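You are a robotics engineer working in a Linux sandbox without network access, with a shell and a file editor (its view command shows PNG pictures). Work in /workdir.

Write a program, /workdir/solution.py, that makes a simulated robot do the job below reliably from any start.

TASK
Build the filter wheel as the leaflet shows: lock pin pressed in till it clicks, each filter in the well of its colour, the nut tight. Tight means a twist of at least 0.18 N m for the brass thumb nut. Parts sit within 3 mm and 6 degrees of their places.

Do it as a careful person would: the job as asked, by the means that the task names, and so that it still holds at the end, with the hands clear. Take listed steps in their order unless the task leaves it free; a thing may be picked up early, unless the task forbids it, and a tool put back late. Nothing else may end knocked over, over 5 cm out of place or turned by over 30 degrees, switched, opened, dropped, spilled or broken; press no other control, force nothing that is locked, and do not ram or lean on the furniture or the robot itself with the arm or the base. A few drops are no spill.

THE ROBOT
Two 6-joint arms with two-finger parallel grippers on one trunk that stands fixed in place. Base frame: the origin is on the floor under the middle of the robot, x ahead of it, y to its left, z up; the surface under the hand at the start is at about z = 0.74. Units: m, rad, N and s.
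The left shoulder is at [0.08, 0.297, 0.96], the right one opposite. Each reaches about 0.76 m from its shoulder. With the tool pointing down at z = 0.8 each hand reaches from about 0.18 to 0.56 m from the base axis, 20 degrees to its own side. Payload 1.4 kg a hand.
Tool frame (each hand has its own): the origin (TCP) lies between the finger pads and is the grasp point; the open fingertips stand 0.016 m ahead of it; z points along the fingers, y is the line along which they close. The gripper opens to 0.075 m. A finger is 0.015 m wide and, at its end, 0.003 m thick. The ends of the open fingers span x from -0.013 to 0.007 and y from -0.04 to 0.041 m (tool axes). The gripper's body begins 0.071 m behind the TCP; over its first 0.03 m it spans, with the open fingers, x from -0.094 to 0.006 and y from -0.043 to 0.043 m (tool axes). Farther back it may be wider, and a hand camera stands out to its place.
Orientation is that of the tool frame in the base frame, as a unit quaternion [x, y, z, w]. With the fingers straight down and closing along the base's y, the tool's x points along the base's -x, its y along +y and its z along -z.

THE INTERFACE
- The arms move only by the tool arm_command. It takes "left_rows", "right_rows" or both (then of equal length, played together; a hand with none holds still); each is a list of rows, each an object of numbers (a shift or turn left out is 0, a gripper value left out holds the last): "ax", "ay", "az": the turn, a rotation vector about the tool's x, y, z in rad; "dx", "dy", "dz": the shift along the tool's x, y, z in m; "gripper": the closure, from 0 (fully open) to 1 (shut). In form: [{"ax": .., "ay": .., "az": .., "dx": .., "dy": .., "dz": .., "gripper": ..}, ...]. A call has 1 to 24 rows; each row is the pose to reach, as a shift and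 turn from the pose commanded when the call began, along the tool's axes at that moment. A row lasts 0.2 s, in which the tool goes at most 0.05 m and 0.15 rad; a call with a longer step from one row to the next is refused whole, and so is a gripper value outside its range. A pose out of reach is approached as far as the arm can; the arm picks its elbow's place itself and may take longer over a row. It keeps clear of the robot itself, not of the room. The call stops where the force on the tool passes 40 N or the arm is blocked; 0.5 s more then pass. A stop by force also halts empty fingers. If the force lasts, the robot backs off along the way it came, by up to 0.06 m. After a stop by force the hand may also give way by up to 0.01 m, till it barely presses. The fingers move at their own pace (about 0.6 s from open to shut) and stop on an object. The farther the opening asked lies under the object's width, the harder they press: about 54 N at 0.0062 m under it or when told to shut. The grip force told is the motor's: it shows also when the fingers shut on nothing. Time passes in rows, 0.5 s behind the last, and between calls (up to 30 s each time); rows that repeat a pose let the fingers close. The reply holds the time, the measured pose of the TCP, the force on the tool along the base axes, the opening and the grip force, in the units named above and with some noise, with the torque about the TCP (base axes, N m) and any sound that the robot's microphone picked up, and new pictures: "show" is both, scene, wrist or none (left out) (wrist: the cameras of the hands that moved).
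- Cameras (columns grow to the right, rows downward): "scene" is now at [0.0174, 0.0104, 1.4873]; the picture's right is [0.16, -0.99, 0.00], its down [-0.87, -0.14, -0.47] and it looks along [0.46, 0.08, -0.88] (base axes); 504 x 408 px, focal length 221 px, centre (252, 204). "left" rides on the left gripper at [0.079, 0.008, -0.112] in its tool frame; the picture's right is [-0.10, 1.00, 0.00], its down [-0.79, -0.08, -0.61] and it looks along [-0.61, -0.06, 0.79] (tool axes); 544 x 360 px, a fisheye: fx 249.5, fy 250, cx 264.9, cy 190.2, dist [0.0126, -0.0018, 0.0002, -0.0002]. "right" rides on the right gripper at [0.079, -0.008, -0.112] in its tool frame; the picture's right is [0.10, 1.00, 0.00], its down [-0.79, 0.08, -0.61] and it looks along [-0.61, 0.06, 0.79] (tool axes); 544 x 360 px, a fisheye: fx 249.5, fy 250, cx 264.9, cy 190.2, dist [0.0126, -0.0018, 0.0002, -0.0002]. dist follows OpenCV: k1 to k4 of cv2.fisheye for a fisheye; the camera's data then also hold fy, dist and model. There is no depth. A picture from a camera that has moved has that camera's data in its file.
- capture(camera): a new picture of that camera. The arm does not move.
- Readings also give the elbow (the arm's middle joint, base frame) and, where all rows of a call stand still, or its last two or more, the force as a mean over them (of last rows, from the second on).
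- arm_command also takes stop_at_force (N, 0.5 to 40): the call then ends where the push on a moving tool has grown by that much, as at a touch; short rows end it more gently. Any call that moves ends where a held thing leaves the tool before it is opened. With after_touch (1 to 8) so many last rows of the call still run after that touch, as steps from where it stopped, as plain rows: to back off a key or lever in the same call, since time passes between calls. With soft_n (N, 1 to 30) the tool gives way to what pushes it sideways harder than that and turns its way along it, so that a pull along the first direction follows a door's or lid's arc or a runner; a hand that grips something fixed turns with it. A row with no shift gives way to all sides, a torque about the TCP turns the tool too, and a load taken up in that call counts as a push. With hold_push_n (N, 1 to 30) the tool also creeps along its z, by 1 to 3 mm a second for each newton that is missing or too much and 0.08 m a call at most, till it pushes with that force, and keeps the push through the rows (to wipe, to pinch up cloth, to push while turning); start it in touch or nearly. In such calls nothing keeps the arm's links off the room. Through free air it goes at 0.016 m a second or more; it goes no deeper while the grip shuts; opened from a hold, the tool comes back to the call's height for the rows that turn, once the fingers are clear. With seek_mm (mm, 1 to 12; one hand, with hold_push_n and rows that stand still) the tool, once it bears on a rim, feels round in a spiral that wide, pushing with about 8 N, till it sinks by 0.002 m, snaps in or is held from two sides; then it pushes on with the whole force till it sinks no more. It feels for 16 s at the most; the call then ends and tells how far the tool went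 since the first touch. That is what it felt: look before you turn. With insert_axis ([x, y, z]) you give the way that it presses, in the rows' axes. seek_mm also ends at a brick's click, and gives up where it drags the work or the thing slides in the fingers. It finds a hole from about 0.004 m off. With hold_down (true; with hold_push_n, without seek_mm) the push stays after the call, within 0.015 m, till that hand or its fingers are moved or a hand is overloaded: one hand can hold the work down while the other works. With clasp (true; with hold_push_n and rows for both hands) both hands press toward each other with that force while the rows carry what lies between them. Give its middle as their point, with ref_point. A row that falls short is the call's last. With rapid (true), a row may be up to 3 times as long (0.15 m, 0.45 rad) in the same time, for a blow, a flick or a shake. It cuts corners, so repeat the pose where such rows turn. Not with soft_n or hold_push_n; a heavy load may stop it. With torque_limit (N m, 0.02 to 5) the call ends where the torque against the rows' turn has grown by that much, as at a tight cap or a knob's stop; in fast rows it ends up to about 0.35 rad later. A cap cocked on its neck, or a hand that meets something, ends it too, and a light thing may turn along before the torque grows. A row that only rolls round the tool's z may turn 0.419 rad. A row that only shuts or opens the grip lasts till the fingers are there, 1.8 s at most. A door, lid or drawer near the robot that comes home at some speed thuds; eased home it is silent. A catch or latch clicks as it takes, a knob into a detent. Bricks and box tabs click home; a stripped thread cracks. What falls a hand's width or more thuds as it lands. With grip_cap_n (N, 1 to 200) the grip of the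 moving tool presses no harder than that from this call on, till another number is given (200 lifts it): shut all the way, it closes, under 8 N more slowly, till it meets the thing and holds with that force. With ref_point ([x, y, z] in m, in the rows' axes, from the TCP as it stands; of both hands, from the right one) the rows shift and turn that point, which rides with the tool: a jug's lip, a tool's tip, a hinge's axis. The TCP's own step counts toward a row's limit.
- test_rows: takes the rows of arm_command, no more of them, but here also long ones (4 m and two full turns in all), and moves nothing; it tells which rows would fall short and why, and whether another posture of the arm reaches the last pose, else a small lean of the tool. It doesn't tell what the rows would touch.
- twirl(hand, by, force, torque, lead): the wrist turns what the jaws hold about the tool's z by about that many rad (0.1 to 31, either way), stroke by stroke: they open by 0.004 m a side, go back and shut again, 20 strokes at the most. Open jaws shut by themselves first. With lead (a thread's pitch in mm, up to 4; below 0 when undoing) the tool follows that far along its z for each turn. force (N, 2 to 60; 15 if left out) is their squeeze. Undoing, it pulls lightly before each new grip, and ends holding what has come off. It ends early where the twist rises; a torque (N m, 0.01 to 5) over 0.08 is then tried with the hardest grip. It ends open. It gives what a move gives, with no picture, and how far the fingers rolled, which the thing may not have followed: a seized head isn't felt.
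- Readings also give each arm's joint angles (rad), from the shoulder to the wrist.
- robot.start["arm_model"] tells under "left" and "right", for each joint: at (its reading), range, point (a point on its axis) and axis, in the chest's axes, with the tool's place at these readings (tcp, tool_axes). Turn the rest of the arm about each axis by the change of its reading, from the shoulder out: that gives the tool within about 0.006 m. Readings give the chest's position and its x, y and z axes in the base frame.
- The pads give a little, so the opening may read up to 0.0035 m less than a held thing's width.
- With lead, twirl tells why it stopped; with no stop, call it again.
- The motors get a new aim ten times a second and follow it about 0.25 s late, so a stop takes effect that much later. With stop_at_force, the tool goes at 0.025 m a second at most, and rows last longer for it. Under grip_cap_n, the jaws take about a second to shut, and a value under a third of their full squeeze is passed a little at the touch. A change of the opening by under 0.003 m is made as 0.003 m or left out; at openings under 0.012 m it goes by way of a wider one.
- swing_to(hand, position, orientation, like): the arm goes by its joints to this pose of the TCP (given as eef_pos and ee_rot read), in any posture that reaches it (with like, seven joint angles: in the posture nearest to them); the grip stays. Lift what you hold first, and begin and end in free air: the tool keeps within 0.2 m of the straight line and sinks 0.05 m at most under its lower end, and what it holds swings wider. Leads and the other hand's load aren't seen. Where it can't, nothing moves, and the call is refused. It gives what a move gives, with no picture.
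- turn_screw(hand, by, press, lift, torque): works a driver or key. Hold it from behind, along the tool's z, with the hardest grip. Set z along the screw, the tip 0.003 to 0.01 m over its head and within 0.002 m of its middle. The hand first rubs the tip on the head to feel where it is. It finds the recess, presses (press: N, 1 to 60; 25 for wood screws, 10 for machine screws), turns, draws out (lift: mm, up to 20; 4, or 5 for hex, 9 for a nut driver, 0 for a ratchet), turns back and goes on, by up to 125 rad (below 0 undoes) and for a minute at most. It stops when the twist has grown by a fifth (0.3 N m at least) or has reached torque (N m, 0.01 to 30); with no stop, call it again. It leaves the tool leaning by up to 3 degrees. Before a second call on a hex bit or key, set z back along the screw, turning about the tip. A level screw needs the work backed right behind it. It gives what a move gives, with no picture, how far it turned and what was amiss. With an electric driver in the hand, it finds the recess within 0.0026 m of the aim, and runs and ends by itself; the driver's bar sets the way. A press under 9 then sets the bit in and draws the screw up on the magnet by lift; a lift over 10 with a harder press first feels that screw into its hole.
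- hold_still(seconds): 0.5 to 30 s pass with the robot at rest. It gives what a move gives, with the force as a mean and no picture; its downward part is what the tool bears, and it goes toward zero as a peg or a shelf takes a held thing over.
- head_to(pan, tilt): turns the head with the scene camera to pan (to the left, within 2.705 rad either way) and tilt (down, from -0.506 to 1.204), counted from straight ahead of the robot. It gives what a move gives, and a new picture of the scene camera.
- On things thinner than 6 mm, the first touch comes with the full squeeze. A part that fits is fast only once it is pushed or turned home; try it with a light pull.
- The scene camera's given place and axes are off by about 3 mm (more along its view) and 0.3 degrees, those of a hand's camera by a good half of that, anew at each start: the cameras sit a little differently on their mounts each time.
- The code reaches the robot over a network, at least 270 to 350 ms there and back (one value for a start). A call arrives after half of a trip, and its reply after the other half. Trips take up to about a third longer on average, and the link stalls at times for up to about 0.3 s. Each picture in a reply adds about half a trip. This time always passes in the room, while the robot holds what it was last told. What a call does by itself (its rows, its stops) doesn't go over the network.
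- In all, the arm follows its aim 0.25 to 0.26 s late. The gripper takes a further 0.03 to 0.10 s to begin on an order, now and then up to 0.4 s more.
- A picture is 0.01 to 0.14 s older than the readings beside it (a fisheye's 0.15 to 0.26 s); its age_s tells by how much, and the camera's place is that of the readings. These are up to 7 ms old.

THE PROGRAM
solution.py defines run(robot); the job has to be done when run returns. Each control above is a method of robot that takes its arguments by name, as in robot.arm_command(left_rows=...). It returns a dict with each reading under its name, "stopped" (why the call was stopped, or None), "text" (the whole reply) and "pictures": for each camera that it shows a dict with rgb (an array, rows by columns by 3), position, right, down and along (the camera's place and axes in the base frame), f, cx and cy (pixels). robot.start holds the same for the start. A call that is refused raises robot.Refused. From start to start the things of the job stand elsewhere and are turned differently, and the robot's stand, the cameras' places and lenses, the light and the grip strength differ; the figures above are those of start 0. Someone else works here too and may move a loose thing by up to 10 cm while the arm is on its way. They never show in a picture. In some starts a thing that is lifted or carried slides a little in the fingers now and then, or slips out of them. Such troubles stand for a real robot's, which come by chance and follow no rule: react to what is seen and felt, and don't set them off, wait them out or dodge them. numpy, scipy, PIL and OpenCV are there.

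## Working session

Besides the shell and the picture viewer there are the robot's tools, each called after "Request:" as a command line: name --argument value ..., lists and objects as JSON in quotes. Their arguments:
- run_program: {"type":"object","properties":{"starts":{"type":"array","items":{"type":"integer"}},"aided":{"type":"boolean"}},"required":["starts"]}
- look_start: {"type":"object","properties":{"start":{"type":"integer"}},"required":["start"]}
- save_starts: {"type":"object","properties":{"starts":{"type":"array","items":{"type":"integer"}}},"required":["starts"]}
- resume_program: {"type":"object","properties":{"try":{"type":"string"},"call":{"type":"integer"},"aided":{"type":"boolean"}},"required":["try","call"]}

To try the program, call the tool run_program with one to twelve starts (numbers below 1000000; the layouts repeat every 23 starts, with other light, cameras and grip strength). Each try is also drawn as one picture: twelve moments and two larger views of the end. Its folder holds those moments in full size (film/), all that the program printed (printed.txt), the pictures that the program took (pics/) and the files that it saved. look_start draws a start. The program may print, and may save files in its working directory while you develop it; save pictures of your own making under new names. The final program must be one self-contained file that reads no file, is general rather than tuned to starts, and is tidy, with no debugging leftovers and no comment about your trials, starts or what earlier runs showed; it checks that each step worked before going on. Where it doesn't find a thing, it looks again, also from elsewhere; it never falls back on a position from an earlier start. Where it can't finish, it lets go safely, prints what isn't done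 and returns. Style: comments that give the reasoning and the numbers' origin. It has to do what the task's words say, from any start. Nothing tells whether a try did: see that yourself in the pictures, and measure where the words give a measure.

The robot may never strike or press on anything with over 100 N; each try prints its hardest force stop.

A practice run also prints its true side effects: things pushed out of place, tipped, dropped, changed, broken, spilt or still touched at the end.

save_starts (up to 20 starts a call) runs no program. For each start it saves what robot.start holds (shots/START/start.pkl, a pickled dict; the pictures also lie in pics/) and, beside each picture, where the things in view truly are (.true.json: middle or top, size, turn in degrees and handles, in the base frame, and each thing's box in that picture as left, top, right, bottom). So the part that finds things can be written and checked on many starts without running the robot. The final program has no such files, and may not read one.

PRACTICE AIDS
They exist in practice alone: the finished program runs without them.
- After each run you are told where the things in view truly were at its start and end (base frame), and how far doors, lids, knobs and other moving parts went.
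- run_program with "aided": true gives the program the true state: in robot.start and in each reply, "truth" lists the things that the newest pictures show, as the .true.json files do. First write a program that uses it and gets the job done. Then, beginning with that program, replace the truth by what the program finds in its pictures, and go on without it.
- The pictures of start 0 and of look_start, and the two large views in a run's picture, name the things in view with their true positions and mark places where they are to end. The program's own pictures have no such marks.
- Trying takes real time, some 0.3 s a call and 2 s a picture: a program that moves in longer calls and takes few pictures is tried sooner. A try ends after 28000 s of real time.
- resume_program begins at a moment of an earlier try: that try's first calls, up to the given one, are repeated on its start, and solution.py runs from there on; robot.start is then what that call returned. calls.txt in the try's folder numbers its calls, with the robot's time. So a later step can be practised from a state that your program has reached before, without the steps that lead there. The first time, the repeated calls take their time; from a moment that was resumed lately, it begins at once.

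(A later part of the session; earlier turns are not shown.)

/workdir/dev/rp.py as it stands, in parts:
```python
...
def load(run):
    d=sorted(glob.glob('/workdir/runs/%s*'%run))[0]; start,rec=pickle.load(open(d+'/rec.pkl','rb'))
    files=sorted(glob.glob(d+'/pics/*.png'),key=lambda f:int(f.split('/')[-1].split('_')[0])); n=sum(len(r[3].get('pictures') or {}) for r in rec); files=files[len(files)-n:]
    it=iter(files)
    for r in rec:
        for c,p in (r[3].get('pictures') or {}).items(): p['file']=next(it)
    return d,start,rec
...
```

```bash
cd /workdir; grep -v '^  #' runs/037_start4/log.txt | grep -v 'nut #' | tr '\n' '|' | sed 's/|G/\nG/g' | cut -c1-1900; grep -E 'heard|STOP' runs/037_start4/log.txt
```

```text
G 6.2 n-35 w34 T0.09 o26.3|+ 6.9 n-35 w34 T-0.19 o26.3|+ 9.2 n-33 w34 T-0.12 o26.3|+ 11.5 n-30 w34 T-0.04 o26.3|+ 12.9 n-29 w34 T-0.06 o26.3|+ 15.2 n-27 w34 T-0.03 o26.3|- 14.6 n-28 w34 T0.05 o26.3|- 13.3 n-29 w34 T0.07 o26.3|- 11.5 n-31 w34 T0.07 o26.2|- 9.7 n-33 w34 T0.09 o26.2|- 8.0 n-34 w34 T0.15 o26.2|- 6.6 n-35 w34 T0.59 o26.3|+ 6.9 n-35 w34 T0.08 o26.3|+ 7.2 n-35 w34 T-0.11 o26.3|+ 8.8 n-34 w34 T-0.06 o26.2|+ 11.0 n-32 w34 T-0.06 o26.2|+ 13.2 n-29 w34 T-0.10 o26.2|+ 15.4 n-27 w34 T-0.03 o26.2|+ 17.6 n-25 w34 T-0.06 o26.2|+ 19.4 n-24 w34 T-0.02 o26.2|- 19.0 n-24 w34 T0.08 o26.2|- 17.1 n-26 w34 T0.09 o26.2|- 15.5 n-27 w34 T0.10 o26.2|- 13.4 n-30 w34 T0.09 o26.2|- 11.4 n-32 w34 T0.15 o26.2|- 9.6 n-33 w34 T0.12 o26.2|- 7.7 n-35 w34 T0.24 o26.2|- 7.1 n-35 w34 T0.63 o26.2|R 7.2 n-35 w34 T0.03 o38.2
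G 36.1 n-35 w34 T0.11 o26.3|- 35.9 n-35 w34 T0.49 o26.4|- 34.7 n-35 w34 T0.76 o26.4|R 34.7 n-35 w34 T-0.01 o38.4
G -3.7 n-35 w34 T0.01 o26.8|+ -2.9 n-34 w34 T-0.13 o26.8|+ -1.0 n-33 w34 T-0.06 o26.8|+ 1.3 n-30 w34 T-0.06 o26.8|+ 3.5 n-28 w34 T-0.07 o26.8|+ 5.5 n-27 w34 T-0.02 o26.8|+ 7.4 n-23 w34 T-0.05 o26.8|+ 9.8 n-20 w34 T-0.04 o26.8|+ 11.8 n-18 w34 T-0.06 o26.8|+ 13.8 n-16 w34 T-0.06 o26.8|+ 15.8 n-7 w50 T-0.06 o26.6|+ 17.4 n-5 w50 T-0.04 o26.6|+ 19.8 n-3 w50 T-0.08 o26.6|+ 21.6 n-1 w50 T-0.09 o26.6|+ 23.6 n1 w50 T-0.04 o26.6|- 23.1 n1 w50 T-0.04 o26.6|- 21.1 n-1 w50 T0.05 o26.5|- 19.2 n-3 w50 T-0.02 o26.5|- 17.3 n-5 w50 T0.03 o26.5|- 15.0 n-7 w50 T0.01 o26.5|- 13.2 n-9 w50 T0.01 o26.5|- 11.7 n-10 w50 T0.07 o26.5|- 9.3 n-12 w50 T0.06 o26.5|- 7.5 n-14 w50 T0.03 o26.5|- 5.4 n-16 w50 T0.05 o26.5|- 3.6 n-18 w50 T0.02 o26.5|- 1.3 n-20 w50 T0.03 o26.5|- -0.9 n-22 w50 T0.07 o26.4|- -2.3 n-23 w50 T0.06 o26.4|- -4.6 n-27 w50 T-0.01 o26.5|- -6.2 n-29 w50 T0.02 o26.5|- -8.6 n-31 w50 T0.10 o26.5|- -10.3 n-32 w50 T0.06 o26.5|- -12.0 n-34 w50 T0.18 o26.5|- -13.9 n-35 w50 T0.20 o26.5|- -16.2 n-35 w50 T0.25 o26.3|- -17.6 n-35 w50 T0.30 o26.2|- -19.1 n-35 w50 T0.47 o26.1|- -20.6 n-35 w50 T0.57 o26.1|R -20.4 n-35 w50 T0.00 o38.1
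G 36.0 n-35 w50 T0.14 o26.3|- 35.6 n-35 w50 T0.52 o26.3|- 34.7 n-35 w50 T0.75 o26.4|+ 34.9 n-35 w50 T0.10 o26.4|+ 35.9 n-35 w50 T-0.13 o26.4|+ 37.2 n-34 w50 T-0.20 o26.3|R 37.4 n-34 w50 T-0.02 o38.3|END ok done 12 calls 604 real 1207 | tur [1.  0.2 0. ] t0 pin [ 0.  -0.5 -0.5] t0 pur [ 0.5  1.2 -0.2] t0 blu [ 0.6  0.2 -0.2] t0 gre [ 0.1 -0.  -0.2] t0 yel [ 0.5 -0.2 -0.2] t0 ora [ 0.4 -0.2 -0.2] t0 red [-0.1  1.  -0.2] t0 kee [ 1.  1. -0.] t0 was [ 1.  1. -0.] t0 nut [ 0. -0. -6.] t0|
```

```bash
cd /workdir; cat > tmp/nt6.py <<'E'
import sys,pickle,glob,numpy as np
for d in sorted(glob.glob('/workdir/runs/%s_*'%sys.argv[1])):
    st,rec=pickle.load(open(d+'/rec.pkl','rb'))
    idx=[i for i,r in enumerate(rec) if 'torque_limit' in r[2]]
    if not idx: continue
    def y(i,n):
        t=[x for x in rec[i][3].get('truth') or [] if n in x['name']]; return int(t[0]['yaw']) if t else None
    def z(i,n):
        t=[x for x in rec[i][3].get('truth') or [] if n in x['name']]; return (int(t[0]['yaw']),round(t[0]['foot_top_z'][0]*1000-740),t[0]['tilt']) if t else None
    from itertools import groupby
    print(d[-7:],*[(n[:4],y(idx[-1]-1,n),y(idx[-1],n),y(min(idx[-1]+10,len(rec)-3),n)) for n in ('lamp','turret','keeper','washer','nut')])
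    print('    ',[k for k,g in groupby(z(i,'nut') for i in range(idx[0]-16,idx[0]+2))])
E
python tmp/nt6.py 035
```

```text
_start0 ('lamp', -90, -90, -90) ('turr', -90, -90, -90) ('keep', 74, 74, 74) ('wash', -68, -68, -68) ('nut', 143, 124, 117)
     [(90, 22, 1), (130, 124, 1), (130, 122, 0), (130, 111, 0), (127, 103, 0), (-8, 102, 0), (-96, 102, 0)]
_start1 ('lamp', -95, -95, -95) ('turr', -95, -95, -95) ('keep', -36, -36, -36) ('wash', -2, -2, -3) ('nut', 162, 148, 143)
     [(111, 0, 1), (111, 24, 1), (111, 26, 1), (151, 129, 1), (151, 127, 1), (151, 113, 1), (152, 103, 0), (17, 102, 0), (-70, 102, 0)]
start11 ('lamp', 109, 109, 109) ('turr', 109, 109, 109) ('keep', -49, -49, -49) ('wash', 113, 113, 113) ('nut', 25, 13, 5)
     [(-15, 0, 0), (-14, 24, 0), (-14, 28, 1), (15, 123, 2), (16, 113, 0), (16, 103, 0), (15, 103, 0), (-77, 102, 0)]
start12 ('lamp', -7, -7, -7) ('turr', -7, -7, -7) ('keep', 134, 134, 134) ('wash', 168, 168, 167) ('nut', -9, -29, -33)
     [(-65, 0, 0), (-65, 20, 1), (-65, 22, 1), (-35, 122, 1), (-35, 110, 1), (-27, 103, 0), (-149, 102, 0), (-150, 102, 0)]
start13 ('lamp', 178, 178, 178) ('turr', 178, 178, 178) ('keep', 121, 121, 121) ('wash', -80, -80, -80) ('nut', 104, 88, 84)
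     [(159, 24, 1), (159, 26, 1), (99, 127, 1), (99, 124, 1), (99, 114, 1), (92, 103, 0), (-42, 102, 0), (-129, 102, 0)]
start15 ('lamp', -107, -107, -107) ('turr', -107, -107, -107) ('keep', -40, -40, -40) ('wash', -77, -77, -77) ('nut', -33, -50, -61)
     [(-50, 133, 1), (-49, 130, 1), (-49, 110, 1), (-48, 103, 0), (-150, 102, 0)]
start16 ('lamp', -93, -93, -93) ('turr', -93, -93, -93) ('keep', 157, 157, 157) ('wash', 3, 2, 2) ('nut', -67, -110, -115)
     [(-88, 0, 0), (-88, 27, 0), (-107, 131, 0), (-107, 130, 0), (-108, 111, 1), (-108, 103, 0), (-107, 103, 0), (116, 102, 0), (41, 102, 0)]
start17 ('lamp', -90, -90, -90) ('turr', -90, -90, -90) ('keep', 15, 15, 15) ('wash', -142, -142, -142) ('nut', 176, 156, 152)
     [(101, 26, 2), (160, 133, 2), (160, 130, 1), (161, 113, 1), (158, 103, 0), (23, 102, 0), (-64, 102, 0)]
_start4 ('lamp', -91, -91, -91) ('turr', -91, -91, -91) ('keep', 148, 148, 148) ('wash', 34, 34, 34) ('nut', -26, -35, -35)
     [(-36, 133, 1), (-35, 128, 0), (-35, 113, 1), (-35, 103, 0), (-143, 102, 0)]
_start6 ('lamp', -95, -95, -95) ('turr', -95, -95, -95) ('keep', 102, 102, 102) ('wash', -73, -73, -73) ('nut', -142, 178, 169)
     [(160, 23, 0), (160, 28, 0), (179, 127, 2), (180, 111, 0), (179, 103, 0), (178, 103, 0), (53, 102, 0), (47, 102, 0)]
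_start7 ('lamp', 179, 179, 179) ('turr', 179, 179, 179) ('keep', -131, -131, -131) ('wash', -53, -54, -54) ('nut', -42, -61, -68)
     [(-107, 0, 0), (-107, 28, 1), (-107, 30, 1), (-57, 129, 6), (-57, 112, 3), (-58, 103, 0), (168, 102, 0), (81, 102, 0)]
_start8 ('lamp', -90, -90, -90) ('turr', -90, -90, -90) ('keep', -152, -152, -152) ('wash', -43, -43, -43) ('nut', 50, -12, -21)
     [(-30, 0, 0), (-30, 23, 1), (-30, 41, 1), (-10, 122, 1), (-10, 113, 2), (-11, 103, 0), (-146, 102, 0), (133, 102, 0)]
```

```bash
cd /workdir; for d in runs/035_*; do echo $d $(grep -E 'seated pin|push [0-9]' $d/log.txt | sed -E 's/#[0-9]+ bel \[ *[-0-9.]+ +[-0-9.]+ +([-0-9.]+) *\] t[0-9]+ true \[ *[-0-9.]+ +[-0-9.]+ +([-0-9.]+) *\].*/b\1 t\2;/; s/ +/ /g; s/False/F/; s/True/T/; s/seated pin/S/; s/push/p/' | tr -d '\n' | cut -c1-330); done
```

```text
runs/035_start0 p 14 F b4.6 t4.5; S T 0.53 b4.5 t4.5; p 19 T b-0.5 t-0.5; p 19 F b-0.7 t-0.5; S T 0.78 b-0.2 t-0.5; S F 0.00 b-0.4 t-0.5; S T 0.71 b-0.4 t-0.5;
runs/035_start1 p 14 F b5.6 t5.5; S T 0.76 b5.9 t5.5; p 19 F b4.2 t4.5; p 24 F b3.9 t3.5; p 29 T b-1. t-0.5; p 29 F b-1. t-0.5; S T 0.68 b-0.2 t-0.5; S F 0.00 b-0.7 t-0.5; S T 0.60 b-0.7 t-0.5;
runs/035_start11 p 14 F b4. t4.5; S T 0.57 b4. t4.5; p 19 T b-0.5 t-0.5; p 19 F b-0.5 t-0.5; S T 0.81 b0. t-0.5; S F 0.00 b-0.3 t-0.5; S T 0.87 b-0.3 t-0.5;
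runs/035_start12 p 14 F b4.9 t5.5; S T 0.82 b5. t5.5; p 19 F b4.7 t4.5; p 24 F b4.2 t4.5; p 19 F b-0.7 t-0.5; p 19 F b-0.7 t-0.5; S T 0.84 b-0.4 t-0.5; S T 0.89 b-0.7 t-0.5;
runs/035_start13 p 14 F b6.2 t5.5; S T 0.38 b6.1 t5.5; p 19 F b5.1 t4.5; p 24 F b4.4 t4.5; p 29 F b4.2 t3.5; p 19 F b-1. t-0.5; p 19 F b-1.1 t-0.5; S T 0.68 b-0.2 t-0.5; S T 0.42 b-0.5 t-0.5;
runs/035_start15 p 14 F b3.7 t5.5; S T 0.44 b3.7 t5.5; p 19 F b3.3 t4.5; p 24 F b2.4 t4.5; p 19 F b-1.3 t-0.5; p 19 F b-1.2 t-0.5; S T 0.68 b-0.1 t-0.5; S F 0.00 b-0.5 t-0.5; S T 0.73 b-0.4 t-0.5;
runs/035_start16 p 14 F b5.7 t5.5; S T 0.41 b5.7 t5.5; p 19 F b4.7 t4.5; p 24 F b4.2 t4.5; p 29 T b-0.7 t-0.5; p 29 F b-0.6 t-0.5; S T 0.71 b-0.1 t-0.5; S F 0.00 b-0.6 t-0.5; S T 0.77 b-0.6 t-0.5;
runs/035_start17 p 14 F b3.9 t5.5; S T 0.50 b3.8 t5.5; p 19 F b3.2 t4.5; p 24 F b3. t4.5; p 29 T b-2.1 t-0.5; p 29 F b-2.1 t-0.5; S T 0.74 b-0.3 t-0.5; S F 0.00 b-0.5 t-0.5; S T 0.74 b-0.5 t-0.5;
runs/035_start4 p 14 F b5.5 t5.5; S T 0.86 b5.5 t5.5; p 19 F b4.5 t4.5; p 24 F b3.6 t3.5; p 19 F b-0.7 t-0.5; p 19 F b-0.9 t-0.5; S T 0.67 b-0. t-0.5; S F 0.00 b-0.4 t-0.5; S T 0.76 b-0.5 t-0.5;
runs/035_start6 p 14 F b5.3 t5.5; S T 0.88 b5.2 t5.5; p 19 T b-1. t-0.5; p 19 F b-1. t-0.5; S T 0.59 b-0.1 t-0.5; S F 0.00 b-0.6 t-0.5; S T 0.67 b-0.6 t-0.5;
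runs/035_start7 p 14 F b5.2 t5.5; S T 0.82 b5.3 t5.5; p 19 F b4.1 t3.5; p 24 T b-0.9 t-0.5; p 24 F b-0.9 t-0.5; S T 0.68 b-0.2 t-0.5; S T 0.49 b-0.7 t-0.5;
runs/035_start8 p 14 F b3.9 t4.5; S T 0.56 b3.9 t4.5; p 19 T b-0.9 t-0.5; p 19 F b-0.9 t-0.5; S T 0.83 b-0.1 t-0.5; S F 0.00 b-0.8 t-0.5; S T 0.77 b-0.8 t-0.5;
```

```bash
cd /workdir; sed -n 1,345p src/c_vision.py
```

```text
# ---------------------------------------------------------------- what is where
#
# One Kalman filter holds the errors of all poses: parts, cameras, and the arms' joints. The
# pictures then place the parts relative to the real fingers, whatever the motors read.

class Belief:
    def __init__(self):
        self.x, self.P = np.zeros(0), np.zeros((0, 0))

    def add(self, spread):
        slot = np.arange(len(spread)) + len(self.x)
        self.x, self.P = np.pad(self.x, (0, len(slot))), np.pad(self.P, (0, len(slot)))
        self.loosen(slot, spread)
        return slot

    def loosen(self, slot, spread):
        self.P[slot, slot] += np.square(spread)

    def fade(self, slot, keep, spread):
        """Keep only a share of what is known about these errors."""
        self.x[slot] *= keep
        self.P[slot] *= np.reshape(keep, (-1, 1))
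        self.P[:, slot] *= keep
        self.loosen(slot, np.sqrt(1 - np.square(keep)) * spread)

    def solve(self, prior, H, miss, weight):
        """One Gauss-Newton step on the measurements and the prior; gives the new covariance."""
        weighted = H.T * weight
        P = np.linalg.solve(np.eye(len(prior)) + self.P @ weighted @ H, self.P)
        self.x = prior + P @ (weighted @ (miss + H @ (self.x - prior)))
        return (P + P.T) / 2


def spreads(side, up, tilt, turn):
    """Standard deviations of a pose, from mm and degrees."""
    return np.array([side * MM, side * MM, up * MM, tilt * DEG, tilt * DEG, turn * DEG])


class Frame:
    """A pose relative to a parent frame (None: the base), with six errors in the belief."""

    def __init__(self, belief, parent, p, R, spread):
        self.belief, self.slot = belief, belief.add(np.zeros(6))
        self.put(parent, p, R, spread)

    def put(self, parent, p, R, spread):
        self.parent, self.p, self.R = parent, np.array(p, float), R
        self.belief.fade(self.slot, np.zeros(6), spread)

    def local(self):
        error = self.belief.x[self.slot]
        return self.p + error[:3], rot(error[3:]) @ self.R

    def pose(self):
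        p, R = self.local()
        if self.parent is None:
            return p, R
        origin, axes = self.parent.pose()
        return origin + axes @ p, axes @ R

    def point(self, offset):
        p, R = self.pose()
        return p + R @ offset

    def jacobian(self, at):
        """How each error shifts (rows 0-2) and turns (3-5) a point that rides on this frame."""
        if self.parent is None:
            J, axes = np.zeros((6, len(self.belief.x))), np.eye(3)
        else:
            J, axes = self.parent.jacobian(at), self.parent.pose()[1]
        J[:3, self.slot[:3]] = J[3:, self.slot[3:]] = axes
        J[:3, self.slot[3:]] = -skew(at - self.pose()[0]) @ axes
        return J

    def attach(self, parent, spread):
        """From now on ride on another frame, from the present pose and with what is known of it."""
        (p, R), (origin, axes) = self.pose(), parent.pose()
        change = np.eye(len(self.belief.x))
        change[self.slot] = np.kron(np.eye(2), axes.T) @ (self.jacobian(p) - parent.jacobian(p))
        self.belief.P = change @ self.belief.P @ change.T
        self.belief.x[self.slot] = 0
        self.parent, self.p, self.R = parent, axes.T @ (p - origin), axes.T @ R
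        self.belief.loosen(self.slot, spread)


class Body(Frame):
    """A part: a frame with a shape."""

    def __init__(self, belief, name):
        super().__init__(belief, None, np.zeros(3), np.eye(3), np.zeros(6))
        self.name, self.solids, self.known = name, SHAPES[name], False
        self.middle = self.solids[0].middle
        self.span = max(np.linalg.norm(s.middle - self.middle) + s.span for s in self.solids)
        self.loose = np.zeros(6)        # how it can get out of place where it is now


class Hand:
    """The true pose of a tool. The arm's mount is off a little, and each joint is off from its
    reading by a constant, by a sag that goes with its load, and by a rest that changes as the
    arm moves (play, mostly)."""

    OFFSET = np.array([12, 18, 18, 45, 30, 50]) * 1e-3      # the 2 to 6 degrees sit in the wrist
    SAG = np.array([0, 0.4, 1.8, 8, 1, 0]) * 1e-3           # rad per N m of Chain.loads
    REST = np.array([2.5, 1.5, 2.5, 2.5, 1.5, 1.5]) * 1e-3
    name = 'hand'

    def __init__(self, belief, start, side):
        self.belief, self.side, self.chain = belief, side, Chain(start, side)
        self.slot = belief.add(np.r_[self.OFFSET, 0.5 * self.SAG + 5e-4, self.REST])
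        self.mount = Frame(belief, None, self.chain.shoulder, np.eye(3),
                           np.array([10 * MM, 4 * MM, 4 * MM, 0.005, 0.015, 0]))
        # At the start the tool's pose is known from the arm's model, to more digits than it reads.
        self.q, self.push, picture = self.chain.home, np.zeros(6), start['pictures'][side]
        self.lens_at = self.chain.tool.T @ (picture['position'] - self.chain.tcp)
        self.lens_axes = self.chain.tool.T @ camera_axes(picture)
        self.camera = Frame(belief, self, self.lens_at, self.lens_axes, spreads(1.6, 1.8, 0.15, 0.15))
        self.middle, self.span = np.array([-0.02, 0, -0.03]), 0.2
        self.read(start)

    def read(self, reply, aim=None):
        # Angles and quaternion come rounded to about 0.1 degrees; a picture's axes are finer.
        picture = (reply.get('pictures') or {}).get(self.side)
        angles = np.array(reply[self.side + '_joint angles'])[Chain.JOINTS]
        R = camera_axes(picture) @ self.lens_axes.T if picture else self.chain.forward(angles)[1]
        q = self.chain.inverse(np.array(reply[self.side + '_eef_pos']), R, bend=0)[0]
        keep = np.full(6, np.exp(-np.linalg.norm(q - self.q) / 1.0))
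        keep[0] *= np.exp(-abs(q[0] - self.q[0]) / 0.01)    # the base joint has play both ways
        # What a joint lags behind its aim, beyond its friction, is a push, and that bends the arm too.
        lag = np.zeros(6) if aim is None else aim - q
        push = Chain.STIFF * (lag - np.clip(lag, -abs(Chain.STICK), abs(Chain.STICK)))
        self.belief.fade(self.slot[12:], keep * np.exp(-np.linalg.norm(push - self.push) / 5), self.REST)
        self.q, self.push, self.torque = q, push, self.chain.loads(q) - push
        self.opening = reply[self.side + '_opening']
        self.solids = hand_shape(self.opening)

    def error(self, torque):
        offset, sag, rest = self.belief.x[self.slot].reshape(3, 6)
        return offset + (self.SAG + sag) * torque + rest

    def pose_at(self, q, torque=None):
        p, R = self.chain.forward(q + self.error(self.chain.loads(q) if torque is None else torque))[:2]
        origin, axes = self.mount.pose()
        return origin + axes @ (p - self.chain.shoulder), axes @ R

    def pose(self):
        return self.pose_at(self.q, self.torque)

    def joints_for(self, p, R):
        """The joint readings at which the tool truly has this pose, and their margin."""
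        origin, axes = self.mount.pose()
        q, margin = self.chain.inverse(self.chain.shoulder + (p - origin) @ axes, axes.T @ R)
        q = q - self.error(self.chain.loads(q))
        return q, min(margin, np.min(q - self.chain.low), np.min(self.chain.high - q))

    def jacobian(self, at):
        joints = self.chain.forward(self.q + self.error(self.torque))[2]
        joints[:3] -= skew(at - self.pose()[0]) @ joints[3:]
        J = self.mount.jacobian(at)
        J[:, self.slot] = np.hstack([joints, joints * self.torque, joints])
        return J


def camera_axes(picture):
    axes = np.array([picture['right'], picture['down'], picture['along']], float).T
    return Rotation.from_matrix(axes).as_matrix()


def cast(scene, eye, rays):
    """Trace rays into a list of (body, place, axes): distance, colour, and index of the body."""
    depth, colour = np.full(len(rays), np.inf), np.ones((len(rays), 3))
    owner = np.full(len(rays), -1)
    for k, (body, p, R) in enumerate(scene):
        origin, local = (eye - p) @ R, rays @ R
        if not passing(origin, local, body).size:
            continue
        for solid in body.solids:
            some = passing(origin, local, solid)
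            if some.size:
                reach, normals = solid.hit(origin, local[some])
                first = reach < depth[some]
                some = some[first]
                depth[some], owner[some] = reach[first], k
                colour[some] = np.outer(np.interp(normals[first] @ R[2], (-1, 0, 1), (0.1, 0.35, 1)), solid.colour)
    return depth, colour, owner


def passing(origin, rays, thing):
    """Which rays pass through a thing's bounding sphere."""
    offset = thing.middle - origin
    square = offset @ offset - thing.span ** 2
    return np.flatnonzero(rays @ offset > (np.sqrt(square) if square > 0 else -np.inf))


def sample(image, pixels, how=cv2.INTER_LINEAR):
    return cv2.remap(image, pixels.astype(np.float32), None, how, borderMode=cv2.BORDER_REPLICATE)


def blur(image, sigma):
    return cv2.GaussianBlur(image, (0, 0), sigma)


def features(colour):
    """Log brightness and two log colour ratios: a shadow or a colour cast only shifts them."""
    mix = np.array([[1, 1, 1], [2.5, -2.5, 0], [1.25, 1.25, -2.5]]).T / 3
    floor = 0.05 + 0.08 * colour.max(-1, keepdims=True)
    return (np.log(colour + floor) @ mix).astype(np.float32)


def outlines(image):
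    """The direction of each edge as a doubled angle, of a length that goes to 1 with its contrast.
    Metal may be brighter or darker than what is behind it; this is the same either way."""
    slopes = (cv2.Sobel(image, cv2.CV_32F, *order, scale=1 / 8) for order in ((1, 0), (0, 1)))
    gx, gy = (slope - blur(slope, 2) for slope in slopes)       # a shadow's even slope is no edge
    xx, yy, xy = (blur(np.sum(term, axis=2), 0.7) for term in (gx * gx, gy * gy, gx * gy))
    return np.dstack([xx - yy, 2 * xy]) / (xx + yy + 0.025 ** 2)[..., None]


class View:
    """A picture, and the frame of the camera that took it."""

    def __init__(self, picture, camera):
        self.camera, self.lens = camera, Lens(picture)
        # Blur mixes light, not its code, so edges are measured in linear light.
        light = (np.asarray(picture['rgb'], np.float32) / 255) ** 2.2
        self.size = np.array(light.shape[1::-1])
        # The table is the largest bright surface; its colour serves as white.
        flat = light[::4, ::4].reshape(-1, 3)
        ranked = flat[np.argsort(flat.sum(1))]
        white = np.median(ranked[int(0.7 * len(flat)):int(0.95 * len(flat))], axis=0)
        self.light = light / white
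        self.features = features(self.light)

    def project(self, points):
        p, R = self.camera.pose()
        return self.lens.project((points - p) @ R)

    def rays(self, pixels):
        return self.lens.rays(pixels) @ self.camera.pose()[1].T

    def inside(self, pixels):
        ok = np.all((pixels > 3) & (pixels < self.size - 4), axis=-1)
        if self.lens.bend is not None:      # the fisheye's corners are black
            ok &= np.linalg.norm(pixels - self.lens.centre, axis=-1) < 258
        return ok

    def slopes(self, points):
        """Pixels per metre at these points: one 2 x 3 matrix each."""
        moved = self.project(points[:, None] + np.vstack([np.zeros(3), 1e-5 * np.eye(3)]))
        return (moved[:, 1:] - moved[:, :1]).transpose(0, 2, 1) / 1e-5

    def sensitivity(self, body, points, slopes):
        """How the belief's errors move points of a body along directions of the picture."""
        origin = body.pose()[0]
        relative = body.jacobian(origin) - self.camera.jacobian(origin)
        return np.hstack([slopes, np.cross(points - origin, slopes)]) @ relative

    def template(self, scene, k, absent=False):
        """Render the scene's k-th body, and what rides on it, with a rim of its surroundings;
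        or, if absent, the same patch without it.

        Gives the pixel grid, features, weights, and the share of the body that can be seen."""
        body, p, R = scene[k]
        eye = self.camera.pose()[0]
        ring = np.vstack([curve[0] for curve in Tube(DARK, body.span / MM, 0, 0).curves(body.span / 2)
                          if curve[4] == 'top'])
        middle = p + R @ body.middle
        toward = unit(middle - eye)
        across = unit(np.cross(toward, self.camera.pose()[1][:, 0]))
        outline = self.project(middle + ring[:, :1] * across * 1.15 + ring[:, 1:2] * np.cross(toward, across) * 1.15)
        low, high = np.maximum(outline.min(0) - 3, -30), np.minimum(outline.max(0) + 3, self.size + 30)
        if np.any(high - low < 6) or toward @ self.camera.pose()[1][:, 2] < 0:
            return None
        step = max(1, int(np.ceil(max(high - low) / 64)))
        grid = np.stack(np.meshgrid(*[np.arange(int(a), b, step) for a, b in zip(low, high)]), -1)
        rays = self.rays(grid.reshape(-1, 2))
        _, colour, owner = cast(scene, eye, rays)
        owner = owner.reshape(grid.shape[:2])
        usable = self.inside(grid) & ~np.isnan(colour[:, 0]).reshape(owner.shape)
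        riders = [i for i, thing in enumerate(scene) if i == k or getattr(thing[0], 'parent', None) is body]
        own = np.isin(owner, riders) & usable
        whole = np.sum(cast(scene[k:k + 1], eye, rays)[2] == 0)
        if own.sum() < 12:
            return None
        rim = 2 * int(np.clip(0.15 * np.sqrt(own.sum()), 2, 4)) + 1
        weight = cv2.dilate(own.astype(np.uint8), np.ones((rim, rim))) * usable
        hand = np.isin(owner, [i for i, thing in enumerate(scene) if thing[0].name == 'hand'])
        weight *= 1 - cv2.dilate(hand.astype(np.uint8), np.ones((3, 3)))
        if absent:
            colour = cast([thing for i, thing in enumerate(scene) if i not in riders], eye, rays)[1]
        looks = features(blur(np.nan_to_num(colour, nan=0.1).reshape(*owner.shape, 3), 0.7))
        return grid, looks, weight.astype(np.float32), own.sum() / whole

    def evidence(self, scene, k):
        """Other things may look like the k-th body: only what it explains beyond them counts."""
        drawn = [self.template(scene, k, absent) for absent in (False, True)]
        present, absent = (self.match(*d[:3], 2)[0].max() if d else 0 for d in drawn)
        return present - max(absent, 0) ** 2

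    def match(self, grid, looks, weight, reach, shaded=True):
        """Agreement (-1 to 1) of a template with the picture, for each shift up to reach px."""
        step = grid[0, 1, 0] - grid[0, 0, 0]
        count = int(np.ceil(reach / step))
        spans = [grid[0, 0, i] + step * np.arange(-count, grid.shape[1 - i] + count) for i in (0, 1)]
        patch = sample(blur(self.features, 0.4 * step) if step > 1 else self.features,
                       np.stack(np.meshgrid(*spans), -1))
        weight = weight / (weight.sum() + 1e-6)

        def mean(image, kernel=weight):
            return cv2.matchTemplate(image, kernel, cv2.TM_CCORR)

        def likeness(seen, drawn, level=0.0):
            power = mean(np.sum(seen ** 2, axis=2)) - level + np.sum(weight * np.sum(drawn ** 2, axis=2))
            return 2 * mean(seen, drawn * weight[..., None]) / (power + 1e-3)

        lines = outlines(looks)
        agreement = likeness(outlines(patch), lines * np.linalg.norm(lines, axis=2, keepdims=True))
        if shaded:
            level = sum(mean(plane) ** 2 for plane in cv2.split(patch))
            agreement = (2 * agreement + likeness(patch, looks - np.tensordot(weight, looks, 2), level)) / 3
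        shifts = step * np.arange(-count, count + 1)
        return agreement, np.stack(np.meshgrid(shifts, shifts), -1)

    def edges(self, scene, k):
        """Points on the visible edges of the scene's k-th body, in its own axes, with their
        tangents and the step in colour to be expected across them."""
        body, p, R = scene[k]
        eye = self.camera.pose()[0]
        origin = (eye - p) @ R
        pixel = max(np.linalg.norm(body.middle - origin), 0.12) / self.lens.f[0]
        found = []
        for j, solid in enumerate(body.solids):
            for points, tangents, outward, rounding, name in solid.curves(4 * pixel):
                sight = unit(points - origin)
                side = unit(np.cross(sight, tangents))
                if outward is None:     # a wall's outline: where the line of sight grazes it
                    back = rounding / np.linalg.norm(np.cross(points - origin, tangents), axis=1)[:, None]
                    side = side * np.sqrt(np.maximum(1 - back ** 2, 0)) - back * np.cross(tangents, side)
                else:                   # a rounded edge: its outline if it has one, else its middle
                    facing = np.sum(side * outward, axis=1, keepdims=True)
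                    side = np.where(np.abs(facing) > 0.7, side * np.sign(facing), outward)
                slack = np.full((len(points), 1), 0 if outward is None else rounding)
                found.append(np.hstack([points + rounding * side, tangents, slack]))
                self.tags += [(body.name, j, name)] * len(points)
        points, tangents, slack = np.split(np.vstack(found), [3, 6], axis=1)
```

```bash
cd /workdir; sed -n 345,690p src/c_vision.py
```

```text
        points, tangents, slack = np.split(np.vstack(found), [3, 6], axis=1)
        world = p + points @ R.T
        pixels, normals, _ = self.across(world, tangents @ R.T)
        aside = normals * (1.2 + 0.5 * slack / pixel)
        depth, colour, _ = cast(scene, eye, self.rays(np.vstack([pixels, pixels - aside, pixels + aside])))
        _, before, after = np.split(colour, 3)
        contrast = np.linalg.norm(np.sqrt(after) - np.sqrt(before), axis=1)
        keep = depth[:len(points)] > np.linalg.norm(world - eye, axis=1) - 1.5 * MM - 1.5 * slack[:, 0]
        keep &= self.inside(pixels) & (contrast > 0.2)
        self.tags = [t for t, ok in zip(self.tags, keep) if ok]
        return points[keep], tangents[keep], unit(after - before)[keep]

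    def across(self, points, tangents):
        """Pixels of edge points, the edge's normals there, and pixels per metre along those."""
        slopes = self.slopes(points)
        normals = unit(np.einsum('nij,nj->ni', slopes, tangents))[:, ::-1] * [-1, 1]
        return self.project(points), normals, np.einsum('ni,nij->nj', normals, slopes)

    def measure(self, body, points, tangents, steps, reach):
        """Find the edges within reach px: sensitivities, misses in px, and trust (0 to 1)."""
        p, R = body.pose()
        world = p + points @ R.T
        pixels, normals, slopes = self.across(world, tangents @ R.T)
        offsets = np.arange(-reach - 1, reach + 1.01, 0.25)
        track = pixels[:, None] + offsets[:, None] * normals[:, None]
        along = (normals[:, ::-1] * [-1, 1])[:, None]
        profile = sum(sample(self.light, track + k * along, cv2.INTER_CUBIC) for k in (-1, 0, 1)) / 3
        rise = np.einsum('nsc,nc->ns', profile[:, 4:] - profile[:, :-4], steps)
        if body.name == 'washer':       # bright steel, or dull grey
            rise = np.abs(rise)
        before, peak, after = rise[:, :-2], rise[:, 1:-1], rise[:, 2:]
        offsets = offsets[3:-3]
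        score = np.where((peak >= before) & (peak > after), peak, 0) * np.exp(-(offsets / reach) ** 2)
        best = np.arange(len(points)), score.argmax(1)
        a, b, c = before[best], peak[best], after[best]
        miss = offsets[best[1]] + 0.125 * np.clip((a - c) / (a - 2 * b + c - 1e-9), -1, 1)
        if body.span < 0.06:    # blur would pass for a change of size, so its distance is left alone
            sight = unit(p + R @ body.middle - self.camera.pose()[0])
            slopes = slopes - np.outer(slopes @ sight, sight)
        # Grain grows about as the root of the brightness.
        strength = np.maximum(b, 0) * (score[best] > 0) / np.sqrt(np.abs(profile).mean((1, 2)) + 0.02)
        return self.sensitivity(body, world, slopes), miss, np.clip(strength / 0.25 - 0.2, 0, 1)


Find = namedtuple('Find', 'score place yaw tilt')


class World:
    """The parts, the hands and the cameras, as far as the pictures have shown them."""

    def __init__(self, start):
        self.belief = Belief()
        self.table = Frame(self.belief, None, TABLE * EZ, np.eye(3), spreads(0, 2, 0, 0))
        self.head = Frame(self.belief, None, np.zeros(3), np.eye(3), np.zeros(6))
        self.hands = {side: Hand(self.belief, start, side) for side in ('left', 'right')}
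        self.parts = {name: Body(self.belief, name) for name in SHAPES}
        self.offers = {}

    def head_view(self, picture):
        self.head.put(None, picture['position'], camera_axes(picture), spreads(3, 4, 0.3, 0.3))
        return View(picture, self.head)

    def scene(self, view=None):
        things = [part for part in self.parts.values() if part.known]
        if view is not None and view.camera.parent is not None:
            things.append(view.camera.parent)
        return [(thing, *thing.pose()) for thing in things]

    @staticmethod
    def resting(name, place, yaw, tilt):
        """A part's pose over the table, when it rests on a level surface at this place."""
        R = rot(yaw * EZ) @ rot(-tilt * EY)
        return (place + underside(name, tilt) * EZ - R @ waist(name) if tilt else place), R

    def lay(self, part, place, yaw, tilt=0.0):
        """Take it that a part rests there. On top of other things it may well be askew."""
        part.loose = spreads(10, 0.1, 0.1, 10) if place[2] == 0 else spreads(6, 5, 12, 12)
        part.put(self.table, *self.resting(part.name, place, yaw, tilt), part.loose)
        part.known = True

    def grasp(self, part, hand):
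        """Shut jaws have centred the part and squared its axis; it may yet pivot or slide in them."""
        part.attach(hand, np.array([0.4 * MM, 2 * MM, 0.4 * MM, 2 * DEG, 1 * DEG, 2 * DEG]))
        part.loose = np.array([3 * MM, 0.3 * MM, 3 * MM, 1 * DEG, 8 * DEG, 1 * DEG])
        p, R = part.local()
        lever, H = R @ waist(part.name), np.zeros((2, len(self.belief.x)))
        H[:, part.slot] = np.r_[EY, np.cross(lever, EY)], np.r_[0 * EY, np.cross(R[:, 2], EY)]
        miss = -np.array([p[1] + lever[1], R[1, 2]])
        self.belief.P = self.belief.solve(self.belief.x.copy(), H, miss, np.array([0.2 * MM, 0.5 * DEG]) ** -2)

    def candidates(self, view, part, low, high, tilt=0.0, level=0.0):
        """Search a rectangle for a part resting at a level over the table: a list of Finds."""
        eye, top = view.camera.pose()[0], self.table.pose()[0]
        p, R = self.resting(part.name, level * EZ, 0, tilt)
        height = top[2] + (level if part.name == 'leaflet' else (p + R @ part.middle)[2])
        turns = part.name in ('lamp', 'turret') or np.sin(tilt) > 0.5
        yaws = (np.arange(-18, 19, 3) if part.name == 'leaflet' else np.arange(0, 360, 10 if turns else 360)) * DEG
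        around = [thing for thing in self.scene(view) if thing[0] is not part and thing[0] not in self.riders(part)]

        def staged(place, yaw, others=()):
            p, R = self.resting(part.name, np.r_[place[:2], level], yaw, tilt)
            riders = [(body, p + top + R @ body.local()[0], R @ body.local()[1]) for body in self.riders(part)]
            return [(part, p + top, R), *riders, *(around if level else others)]

        def peaks(place, drawn, reach, count):
            agreement, shifts = view.match(*drawn[:3], reach)
            tops = (agreement == cv2.dilate(agreement, np.ones((5, 5)))) & (agreement > 0.25)
            order = np.argsort(-agreement[tops])[:count]
            rays = view.rays(view.project(np.array([*place[:2], height])) + shifts[tops][order])
            return zip(agreement[tops][order], eye + rays * (height - eye[2]) / rays[:, 2:])

        # A part looks much the same over a tile that is a quarter of its distance wide.
        tile = 0.25 * np.linalg.norm(np.r_[(low + high) / 2, height] - eye)
        counts = np.ceil((high - low) / tile).astype(int)
        rough = []
        for index in np.ndindex(*counts):
            place = low + (np.array(index) + 0.5) * (high - low) / counts
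            drawn = [d for d in (view.template(staged(place, yaw), 0) for yaw in yaws[::3]) if d is not None]
            drawn = [d for d in drawn if d[0].shape == drawn[0][0].shape]
            if drawn:
                blend = drawn[0][0], np.mean([d[1] for d in drawn], 0), np.max([d[2] for d in drawn], 0)
                scale = np.abs(view.slopes(np.array([[*place, height]]))[0, :, :2]).sum(1).max()
                rough += [(score, spot) for score, spot in peaks(place, blend, 0.55 * tile * scale, 3)
                          if np.all((spot[:2] > low) & (spot[:2] < high))]
        found, tried = [], []
        for _, spot in sorted(rough, key=lambda entry: -entry[0]):
            if len(tried) < (4 if part.span > 0.06 else 8) and all(
                    np.linalg.norm(spot - old) > min(part.span, 0.06) for old in tried):
                tried.append(spot)
                drawn = [(view.template(staged(spot, yaw, around), 0), yaw) for yaw in yaws]
                fits = [Find(score, np.r_[place[:2], level], yaw, tilt) for d, yaw in drawn if d and d[3] > 0.4
                        for score, place in peaks(spot, d, 0.12 * np.ptp(d[0][0, :, 0]) + 2, 1)]
                if fits:
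                    best = max(fits, key=lambda fit: fit.score)
                    found.append(best._replace(score=view.evidence(staged(best.place, best.yaw, around), 0)))
        # It has to lie clear of the other things, and on top of something.
        return sorted((find for find in found
                       if self.room(np.r_[find.place[:2], height][None], part, *self.riders(part))[0] > 2 * MM
                       and (not level or self.room((find.place + top)[None], part)[0] < 8 * MM)),
                      key=lambda find: -find.score)

    def riders(self, part):
        return [body for body in self.parts.values() if body.parent is part and body.known]

    def search(self, view, part, centre, reach):
        """Look for a part around a point, also fallen over or lying on the lamp; best Find first."""
        tilts = dict(lamp=[0], turret=[0], keeper=[0], holder=[0], pin=[90], collar=[0, 90], diffuser=[0, 90],
                     washer=[0, 90]).get(part.name, [0, 90, 180])
        lamp, places = self.parts['lamp'], [(0.0, centre[:2] - reach, centre[:2] + reach)]
        if lamp.known and part is not lamp:
            low = np.maximum(centre[:2] - reach, lamp.pose()[0][:2] - 0.11)
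            high = np.minimum(centre[:2] + reach, lamp.pose()[0][:2] + 0.11)
            levels = [38 * MM] + [level for name, level in (('turret', 59 * MM), ('keeper', 74 * MM))
                                  if self.parts[name].parent is lamp]
            places += [(level, low, high) for level in levels if np.all(high > low)]
        return sorted((find for (level, low, high), tilt in itertools.product(places, tilts)
                       for find in self.candidates(view, part, low, high, tilt * DEG, level)),
                      key=lambda find: -find.score)

    def shows(self, view, part):
        """How strongly (up to 1) a picture shows the part where it is believed to be."""
        scene = self.scene(view)
        return view.evidence(scene, [thing[0] for thing in scene].index(part))

    def identify(self, view, part):
        """Which loose part this is: cells differ in colour, the washer from the diffuser by its bore."""
        names = [name for name in next((group for group in TWINS if part.name in group), [part.name])
                 if name == part.name or self.parts[name].parent is not self.parts['lamp']]
        scene = self.scene(view)
        drawn = view.template(scene, [thing[0] for thing in scene].index(part))
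        if drawn and part.name in TINTS:
            chroma = np.linalg.norm(drawn[1][..., 1:], axis=2) * drawn[2]
            hue = np.median(sample(view.features, drawn[0])[chroma > 0.8 * chroma.max(), 1:], axis=0)
            return max(names, key=lambda name: unit(features(np.array(TINTS[name]))[1:]) @ hue)
        if drawn and 'washer' in names and len(names) > 1 and abs(part.pose()[1][2, 2]) > 0.9:
            face = crown(part) + np.stack(np.meshgrid(np.arange(-12, 13), np.arange(-12, 13), 0), -1)[:, :, 0] * MM
            shade = blur(sample(view.features, view.project(face))[..., 0], 1)
            self.depth = cv2.morphologyEx(shade, cv2.MORPH_BLACKHAT, np.ones((11, 11)))[7:-7, 7:-7].max()
            return 'washer' if self.depth > 0.4 else 'diffuser'
        return part.name

    def exchange(self, part, twin):
        """Two parts have been taken for each other."""
        for field in ('slot', 'parent', 'p', 'R', 'known', 'loose'):
            mine, theirs = getattr(part, field), getattr(twin, field)
            setattr(part, field, theirs)
            setattr(twin, field, mine)

    def face_pin(self, view):
        """The pin's head looks alike both ways round; turn it to where the shaft's streaks show."""
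        pin = self.parts['pin']
        middle, axis = pin.point(waist('pin')), pin.pose()[1][:, 2]
        across = unit(np.cross(axis, middle - view.camera.pose()[0]))
        along, aside = np.meshgrid(np.linspace(13, 21, 9) * MM, np.linspace(-5, 5, 21) * MM)

        def streaks(way):
            pixels = view.project(middle + along[..., None] * way + aside[..., None] * across)
            steps = np.diff(np.median(sample(view.features, pixels)[..., 0], axis=1))
            return np.abs(steps).sum() - abs(steps.sum())       # a plain edge counts for nothing

        self.streaks = streaks(axis), streaks(-axis)
        if streaks(axis) > streaks(-axis):
            p, R = pin.local()
            pin.put(pin.parent, p + 2 * R @ waist('pin'), R @ rot(np.pi * EX), spreads(1, 1, 1, 3))

    def find_table_edge(self, view):
        """The table's front edge is the step from dark to bright that runs along the base's y."""
        x, y = np.meshgrid(np.arange(0.12, 0.5, 0.002), np.arange(-0.25, 0.45, 0.01))
        ground = sample(view.light, view.project(np.dstack([x, y, np.full_like(x, TABLE)])))
        profile = np.median(np.minimum(ground.mean(2), 1.0), axis=0)
        edge = x[0, 2 + np.argmax(profile[4:] - profile[:-4])]
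        self.lay(self.parts['floor'], np.array([edge + 5 * MM, 0, 0]), 0)

    def survey(self, view):
        """Find the parts not yet known anywhere within the arms' reach."""
        if not self.parts['floor'].known:
            self.find_table_edge(view)
        low, high = np.array([self.parts['floor'].p[0] - 0.01, -0.5]), np.array([0.85, 0.75])
        for name in ('lamp', 'turret', 'leaflet'):
            part = self.parts[name]
            found = [] if part.known else self.candidates(view, part, low, high)
            self.offers[name] = found
            if found and found[0].score > (0.25 if name == 'leaflet' else 0.45):
                self.lay(part, *found[0][1:])
        # The small parts resemble each other, so the spots are shared out among them as a whole.
        wanted = [part for part in self.parts.values() if not part.known and part.span < 0.06]
        spots, offers = [], {}
        for i, part in enumerate(wanted):
            self.offers[part.name] = self.candidates(view, part, low, high, 90 * DEG * (part.name == 'pin'))
            for find in self.offers[part.name]:
                if find.score > 0.45:
                    near = [j for j, spot in enumerate(spots) if np.linalg.norm(spot - find.place) < 16 * MM]
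                    spots += [] if near else [find.place]
                    offers.setdefault((i, near[0] if near else len(spots) - 1), find)
        worth = np.zeros((len(wanted), len(spots)))
        for pair, find in offers.items():
            worth[pair] = find.score ** 3
        for pair in zip(*linear_sum_assignment(-worth)):
            if pair in offers:
                self.lay(wanted[pair[0]], *offers[pair][1:])
        self.observe(view)
        for part in wanted:
            if part.known and part.name in TINTS:
                self.exchange(part, self.parts[self.identify(view, part)])

    def room(self, points, *apart):
        """How far each point is from the nearest known thing, those named left out."""
        room = np.full(len(points), np.inf)
        centre = points.mean(0)
        extent = np.linalg.norm(points - centre, axis=1).max()
        for body, p, R in self.scene():
            near = np.linalg.norm(p + R @ body.middle - centre) < body.span + extent + 0.05
            if near and body not in apart and body.name != 'floor':
                local = (points - p) @ R
                room = np.minimum(room, np.min([solid.gap(local) for solid in body.solids], axis=0))
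        return room

    def clearance(self, p, R, spheres, *apart):
        """Least distance of spheres on a tool with this pose from the robot, the table and the things."""
        points = p + spheres[:, :3] @ R.T
        room = [self.room(points, *apart), TRUNK.gap(points), points[:, 2] - self.table.pose()[0][2]]
        return np.min(room - spheres[:, 3])

    def spot(self, view, scene, k):
        """Match the scene's k-th body near its place. Gives the agreement, the sensitivities of
        its place in the picture, its miss there, and that miss's spread in px; or None."""
        body, p, R = scene[k]
        drawn = view.template(scene, k)
        if drawn is None or drawn[3] < 0.3:
            return None
        centre = (p + R @ body.middle)[None]
        H = view.sensitivity(body, np.repeat(centre, 2, 0), view.slopes(centre)[0])
        doubt = 3 * np.sqrt(np.linalg.eigvalsh(H @ self.belief.P @ H.T)[-1]) + 4
        reach = min(doubt + 0.5 * np.linalg.norm(H[:, body.slot] * body.loose), 70)
        agreement, shifts = view.match(*drawn[:3], reach, shaded=body.name not in PALE)
        # Things mostly stay put: a match far from the expected place has to be clearly better.
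        merit = agreement + 0.1 * np.exp(-np.sum(shifts ** 2, axis=2) / doubt ** 2)
        best = np.unravel_index(merit.argmax(), merit.shape)
        step = shifts[0, 1, 0] - shifts[0, 0, 0]
        return agreement[best], H, shifts[best], 0.6 * step + 0.1 * np.linalg.norm(shifts[best]) + 0.3

    def observe(self, view):
        """Bring the belief into line with a picture.

        Gives each part's agreement with it, for the parts that should be in plain view."""
        belief, scene = self.belief, self.scene(view)
        agreements, spotted = {}, {}
        for k, (body, _, _) in enumerate(scene):
            found = None if body.name in ('hand', 'floor', 'leaflet') else self.spot(view, scene, k)
            if found:
                agreements[body.name] = found[0]
                if found[0] > (0.65 if body.parent is view.camera.parent else 0.5):
                    spotted[body] = found[1:]
        self.sort_out(spotted)
        prior = belief.x.copy()
        if spotted:
            H, miss, sigma = (np.concatenate([entry[i] * np.ones((2, 1) if i == 0 else 2)
                                              for entry in spotted.values()]) for i in range(3))
            belief.solve(prior, H, miss, sigma ** -2.0)
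        hand = view.camera.parent
        bodies = list(spotted) + [body for body, _, _ in scene if hand in (body, getattr(body, 'parent', 0))]
        P = belief.P
        for reaches in ((6, 4.5), (3.5, 2.5), (2, 1.5)):
            scene, rims, self.tags = self.scene(view), {}, {}
            for k, (body, _, _) in enumerate(scene):
                if body in bodies:
                    view.tags = []
                    outline = view.edges(scene, k)
                    if len(outline[0]) >= 6:
                        rims[body], self.tags[body] = outline, view.tags
            for reach in reaches if rims else ():
                rows, self.last = [], {}
                for body, outline in rims.items():
                    H, miss, trust = view.measure(body, *outline, reach)
                    self.last[body] = outline, miss, trust
                    # The errors along one outline hang together: it counts as 12 to 30 points.
                    share = min(1, (30 if body.span > 0.06 else 12) / len(miss))
                    rows.append((H, miss, share * trust / (0.3 ** 2 + (0.9 * miss / reach) ** 2)))
                P = belief.solve(prior, *map(np.concatenate, zip(*rows)))
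        belief.P = P
        return agreements

    def sort_out(self, spotted):
        """A part found where the others don't allow it has been moved: free its place."""
        freed = []
        while spotted:
            bodies = list(spotted)
            H = np.vstack([spotted[body][0] for body in bodies])
            miss = np.concatenate([spotted[body][1] for body in bodies])
            noise = np.repeat([spotted[body][2] ** 2 for body in bodies], 2)
            inverse = np.linalg.inv(H @ self.belief.P @ H.T + np.diag(noise))
            pull = (inverse @ miss).reshape(-1, 2)
            odd = [v @ np.linalg.solve(inverse[2 * i:2 * i + 2, 2 * i:2 * i + 2], v) for i, v in enumerate(pull)]
            if max(odd) < 11:       # chi-square with two degrees of freedom, 99.6 %
                return
            body = bodies[int(np.argmax(odd))]
            if body in freed:
                del spotted[body]
            else:
                freed.append(body)
                self.belief.loosen(body.slot, body.loose)
```

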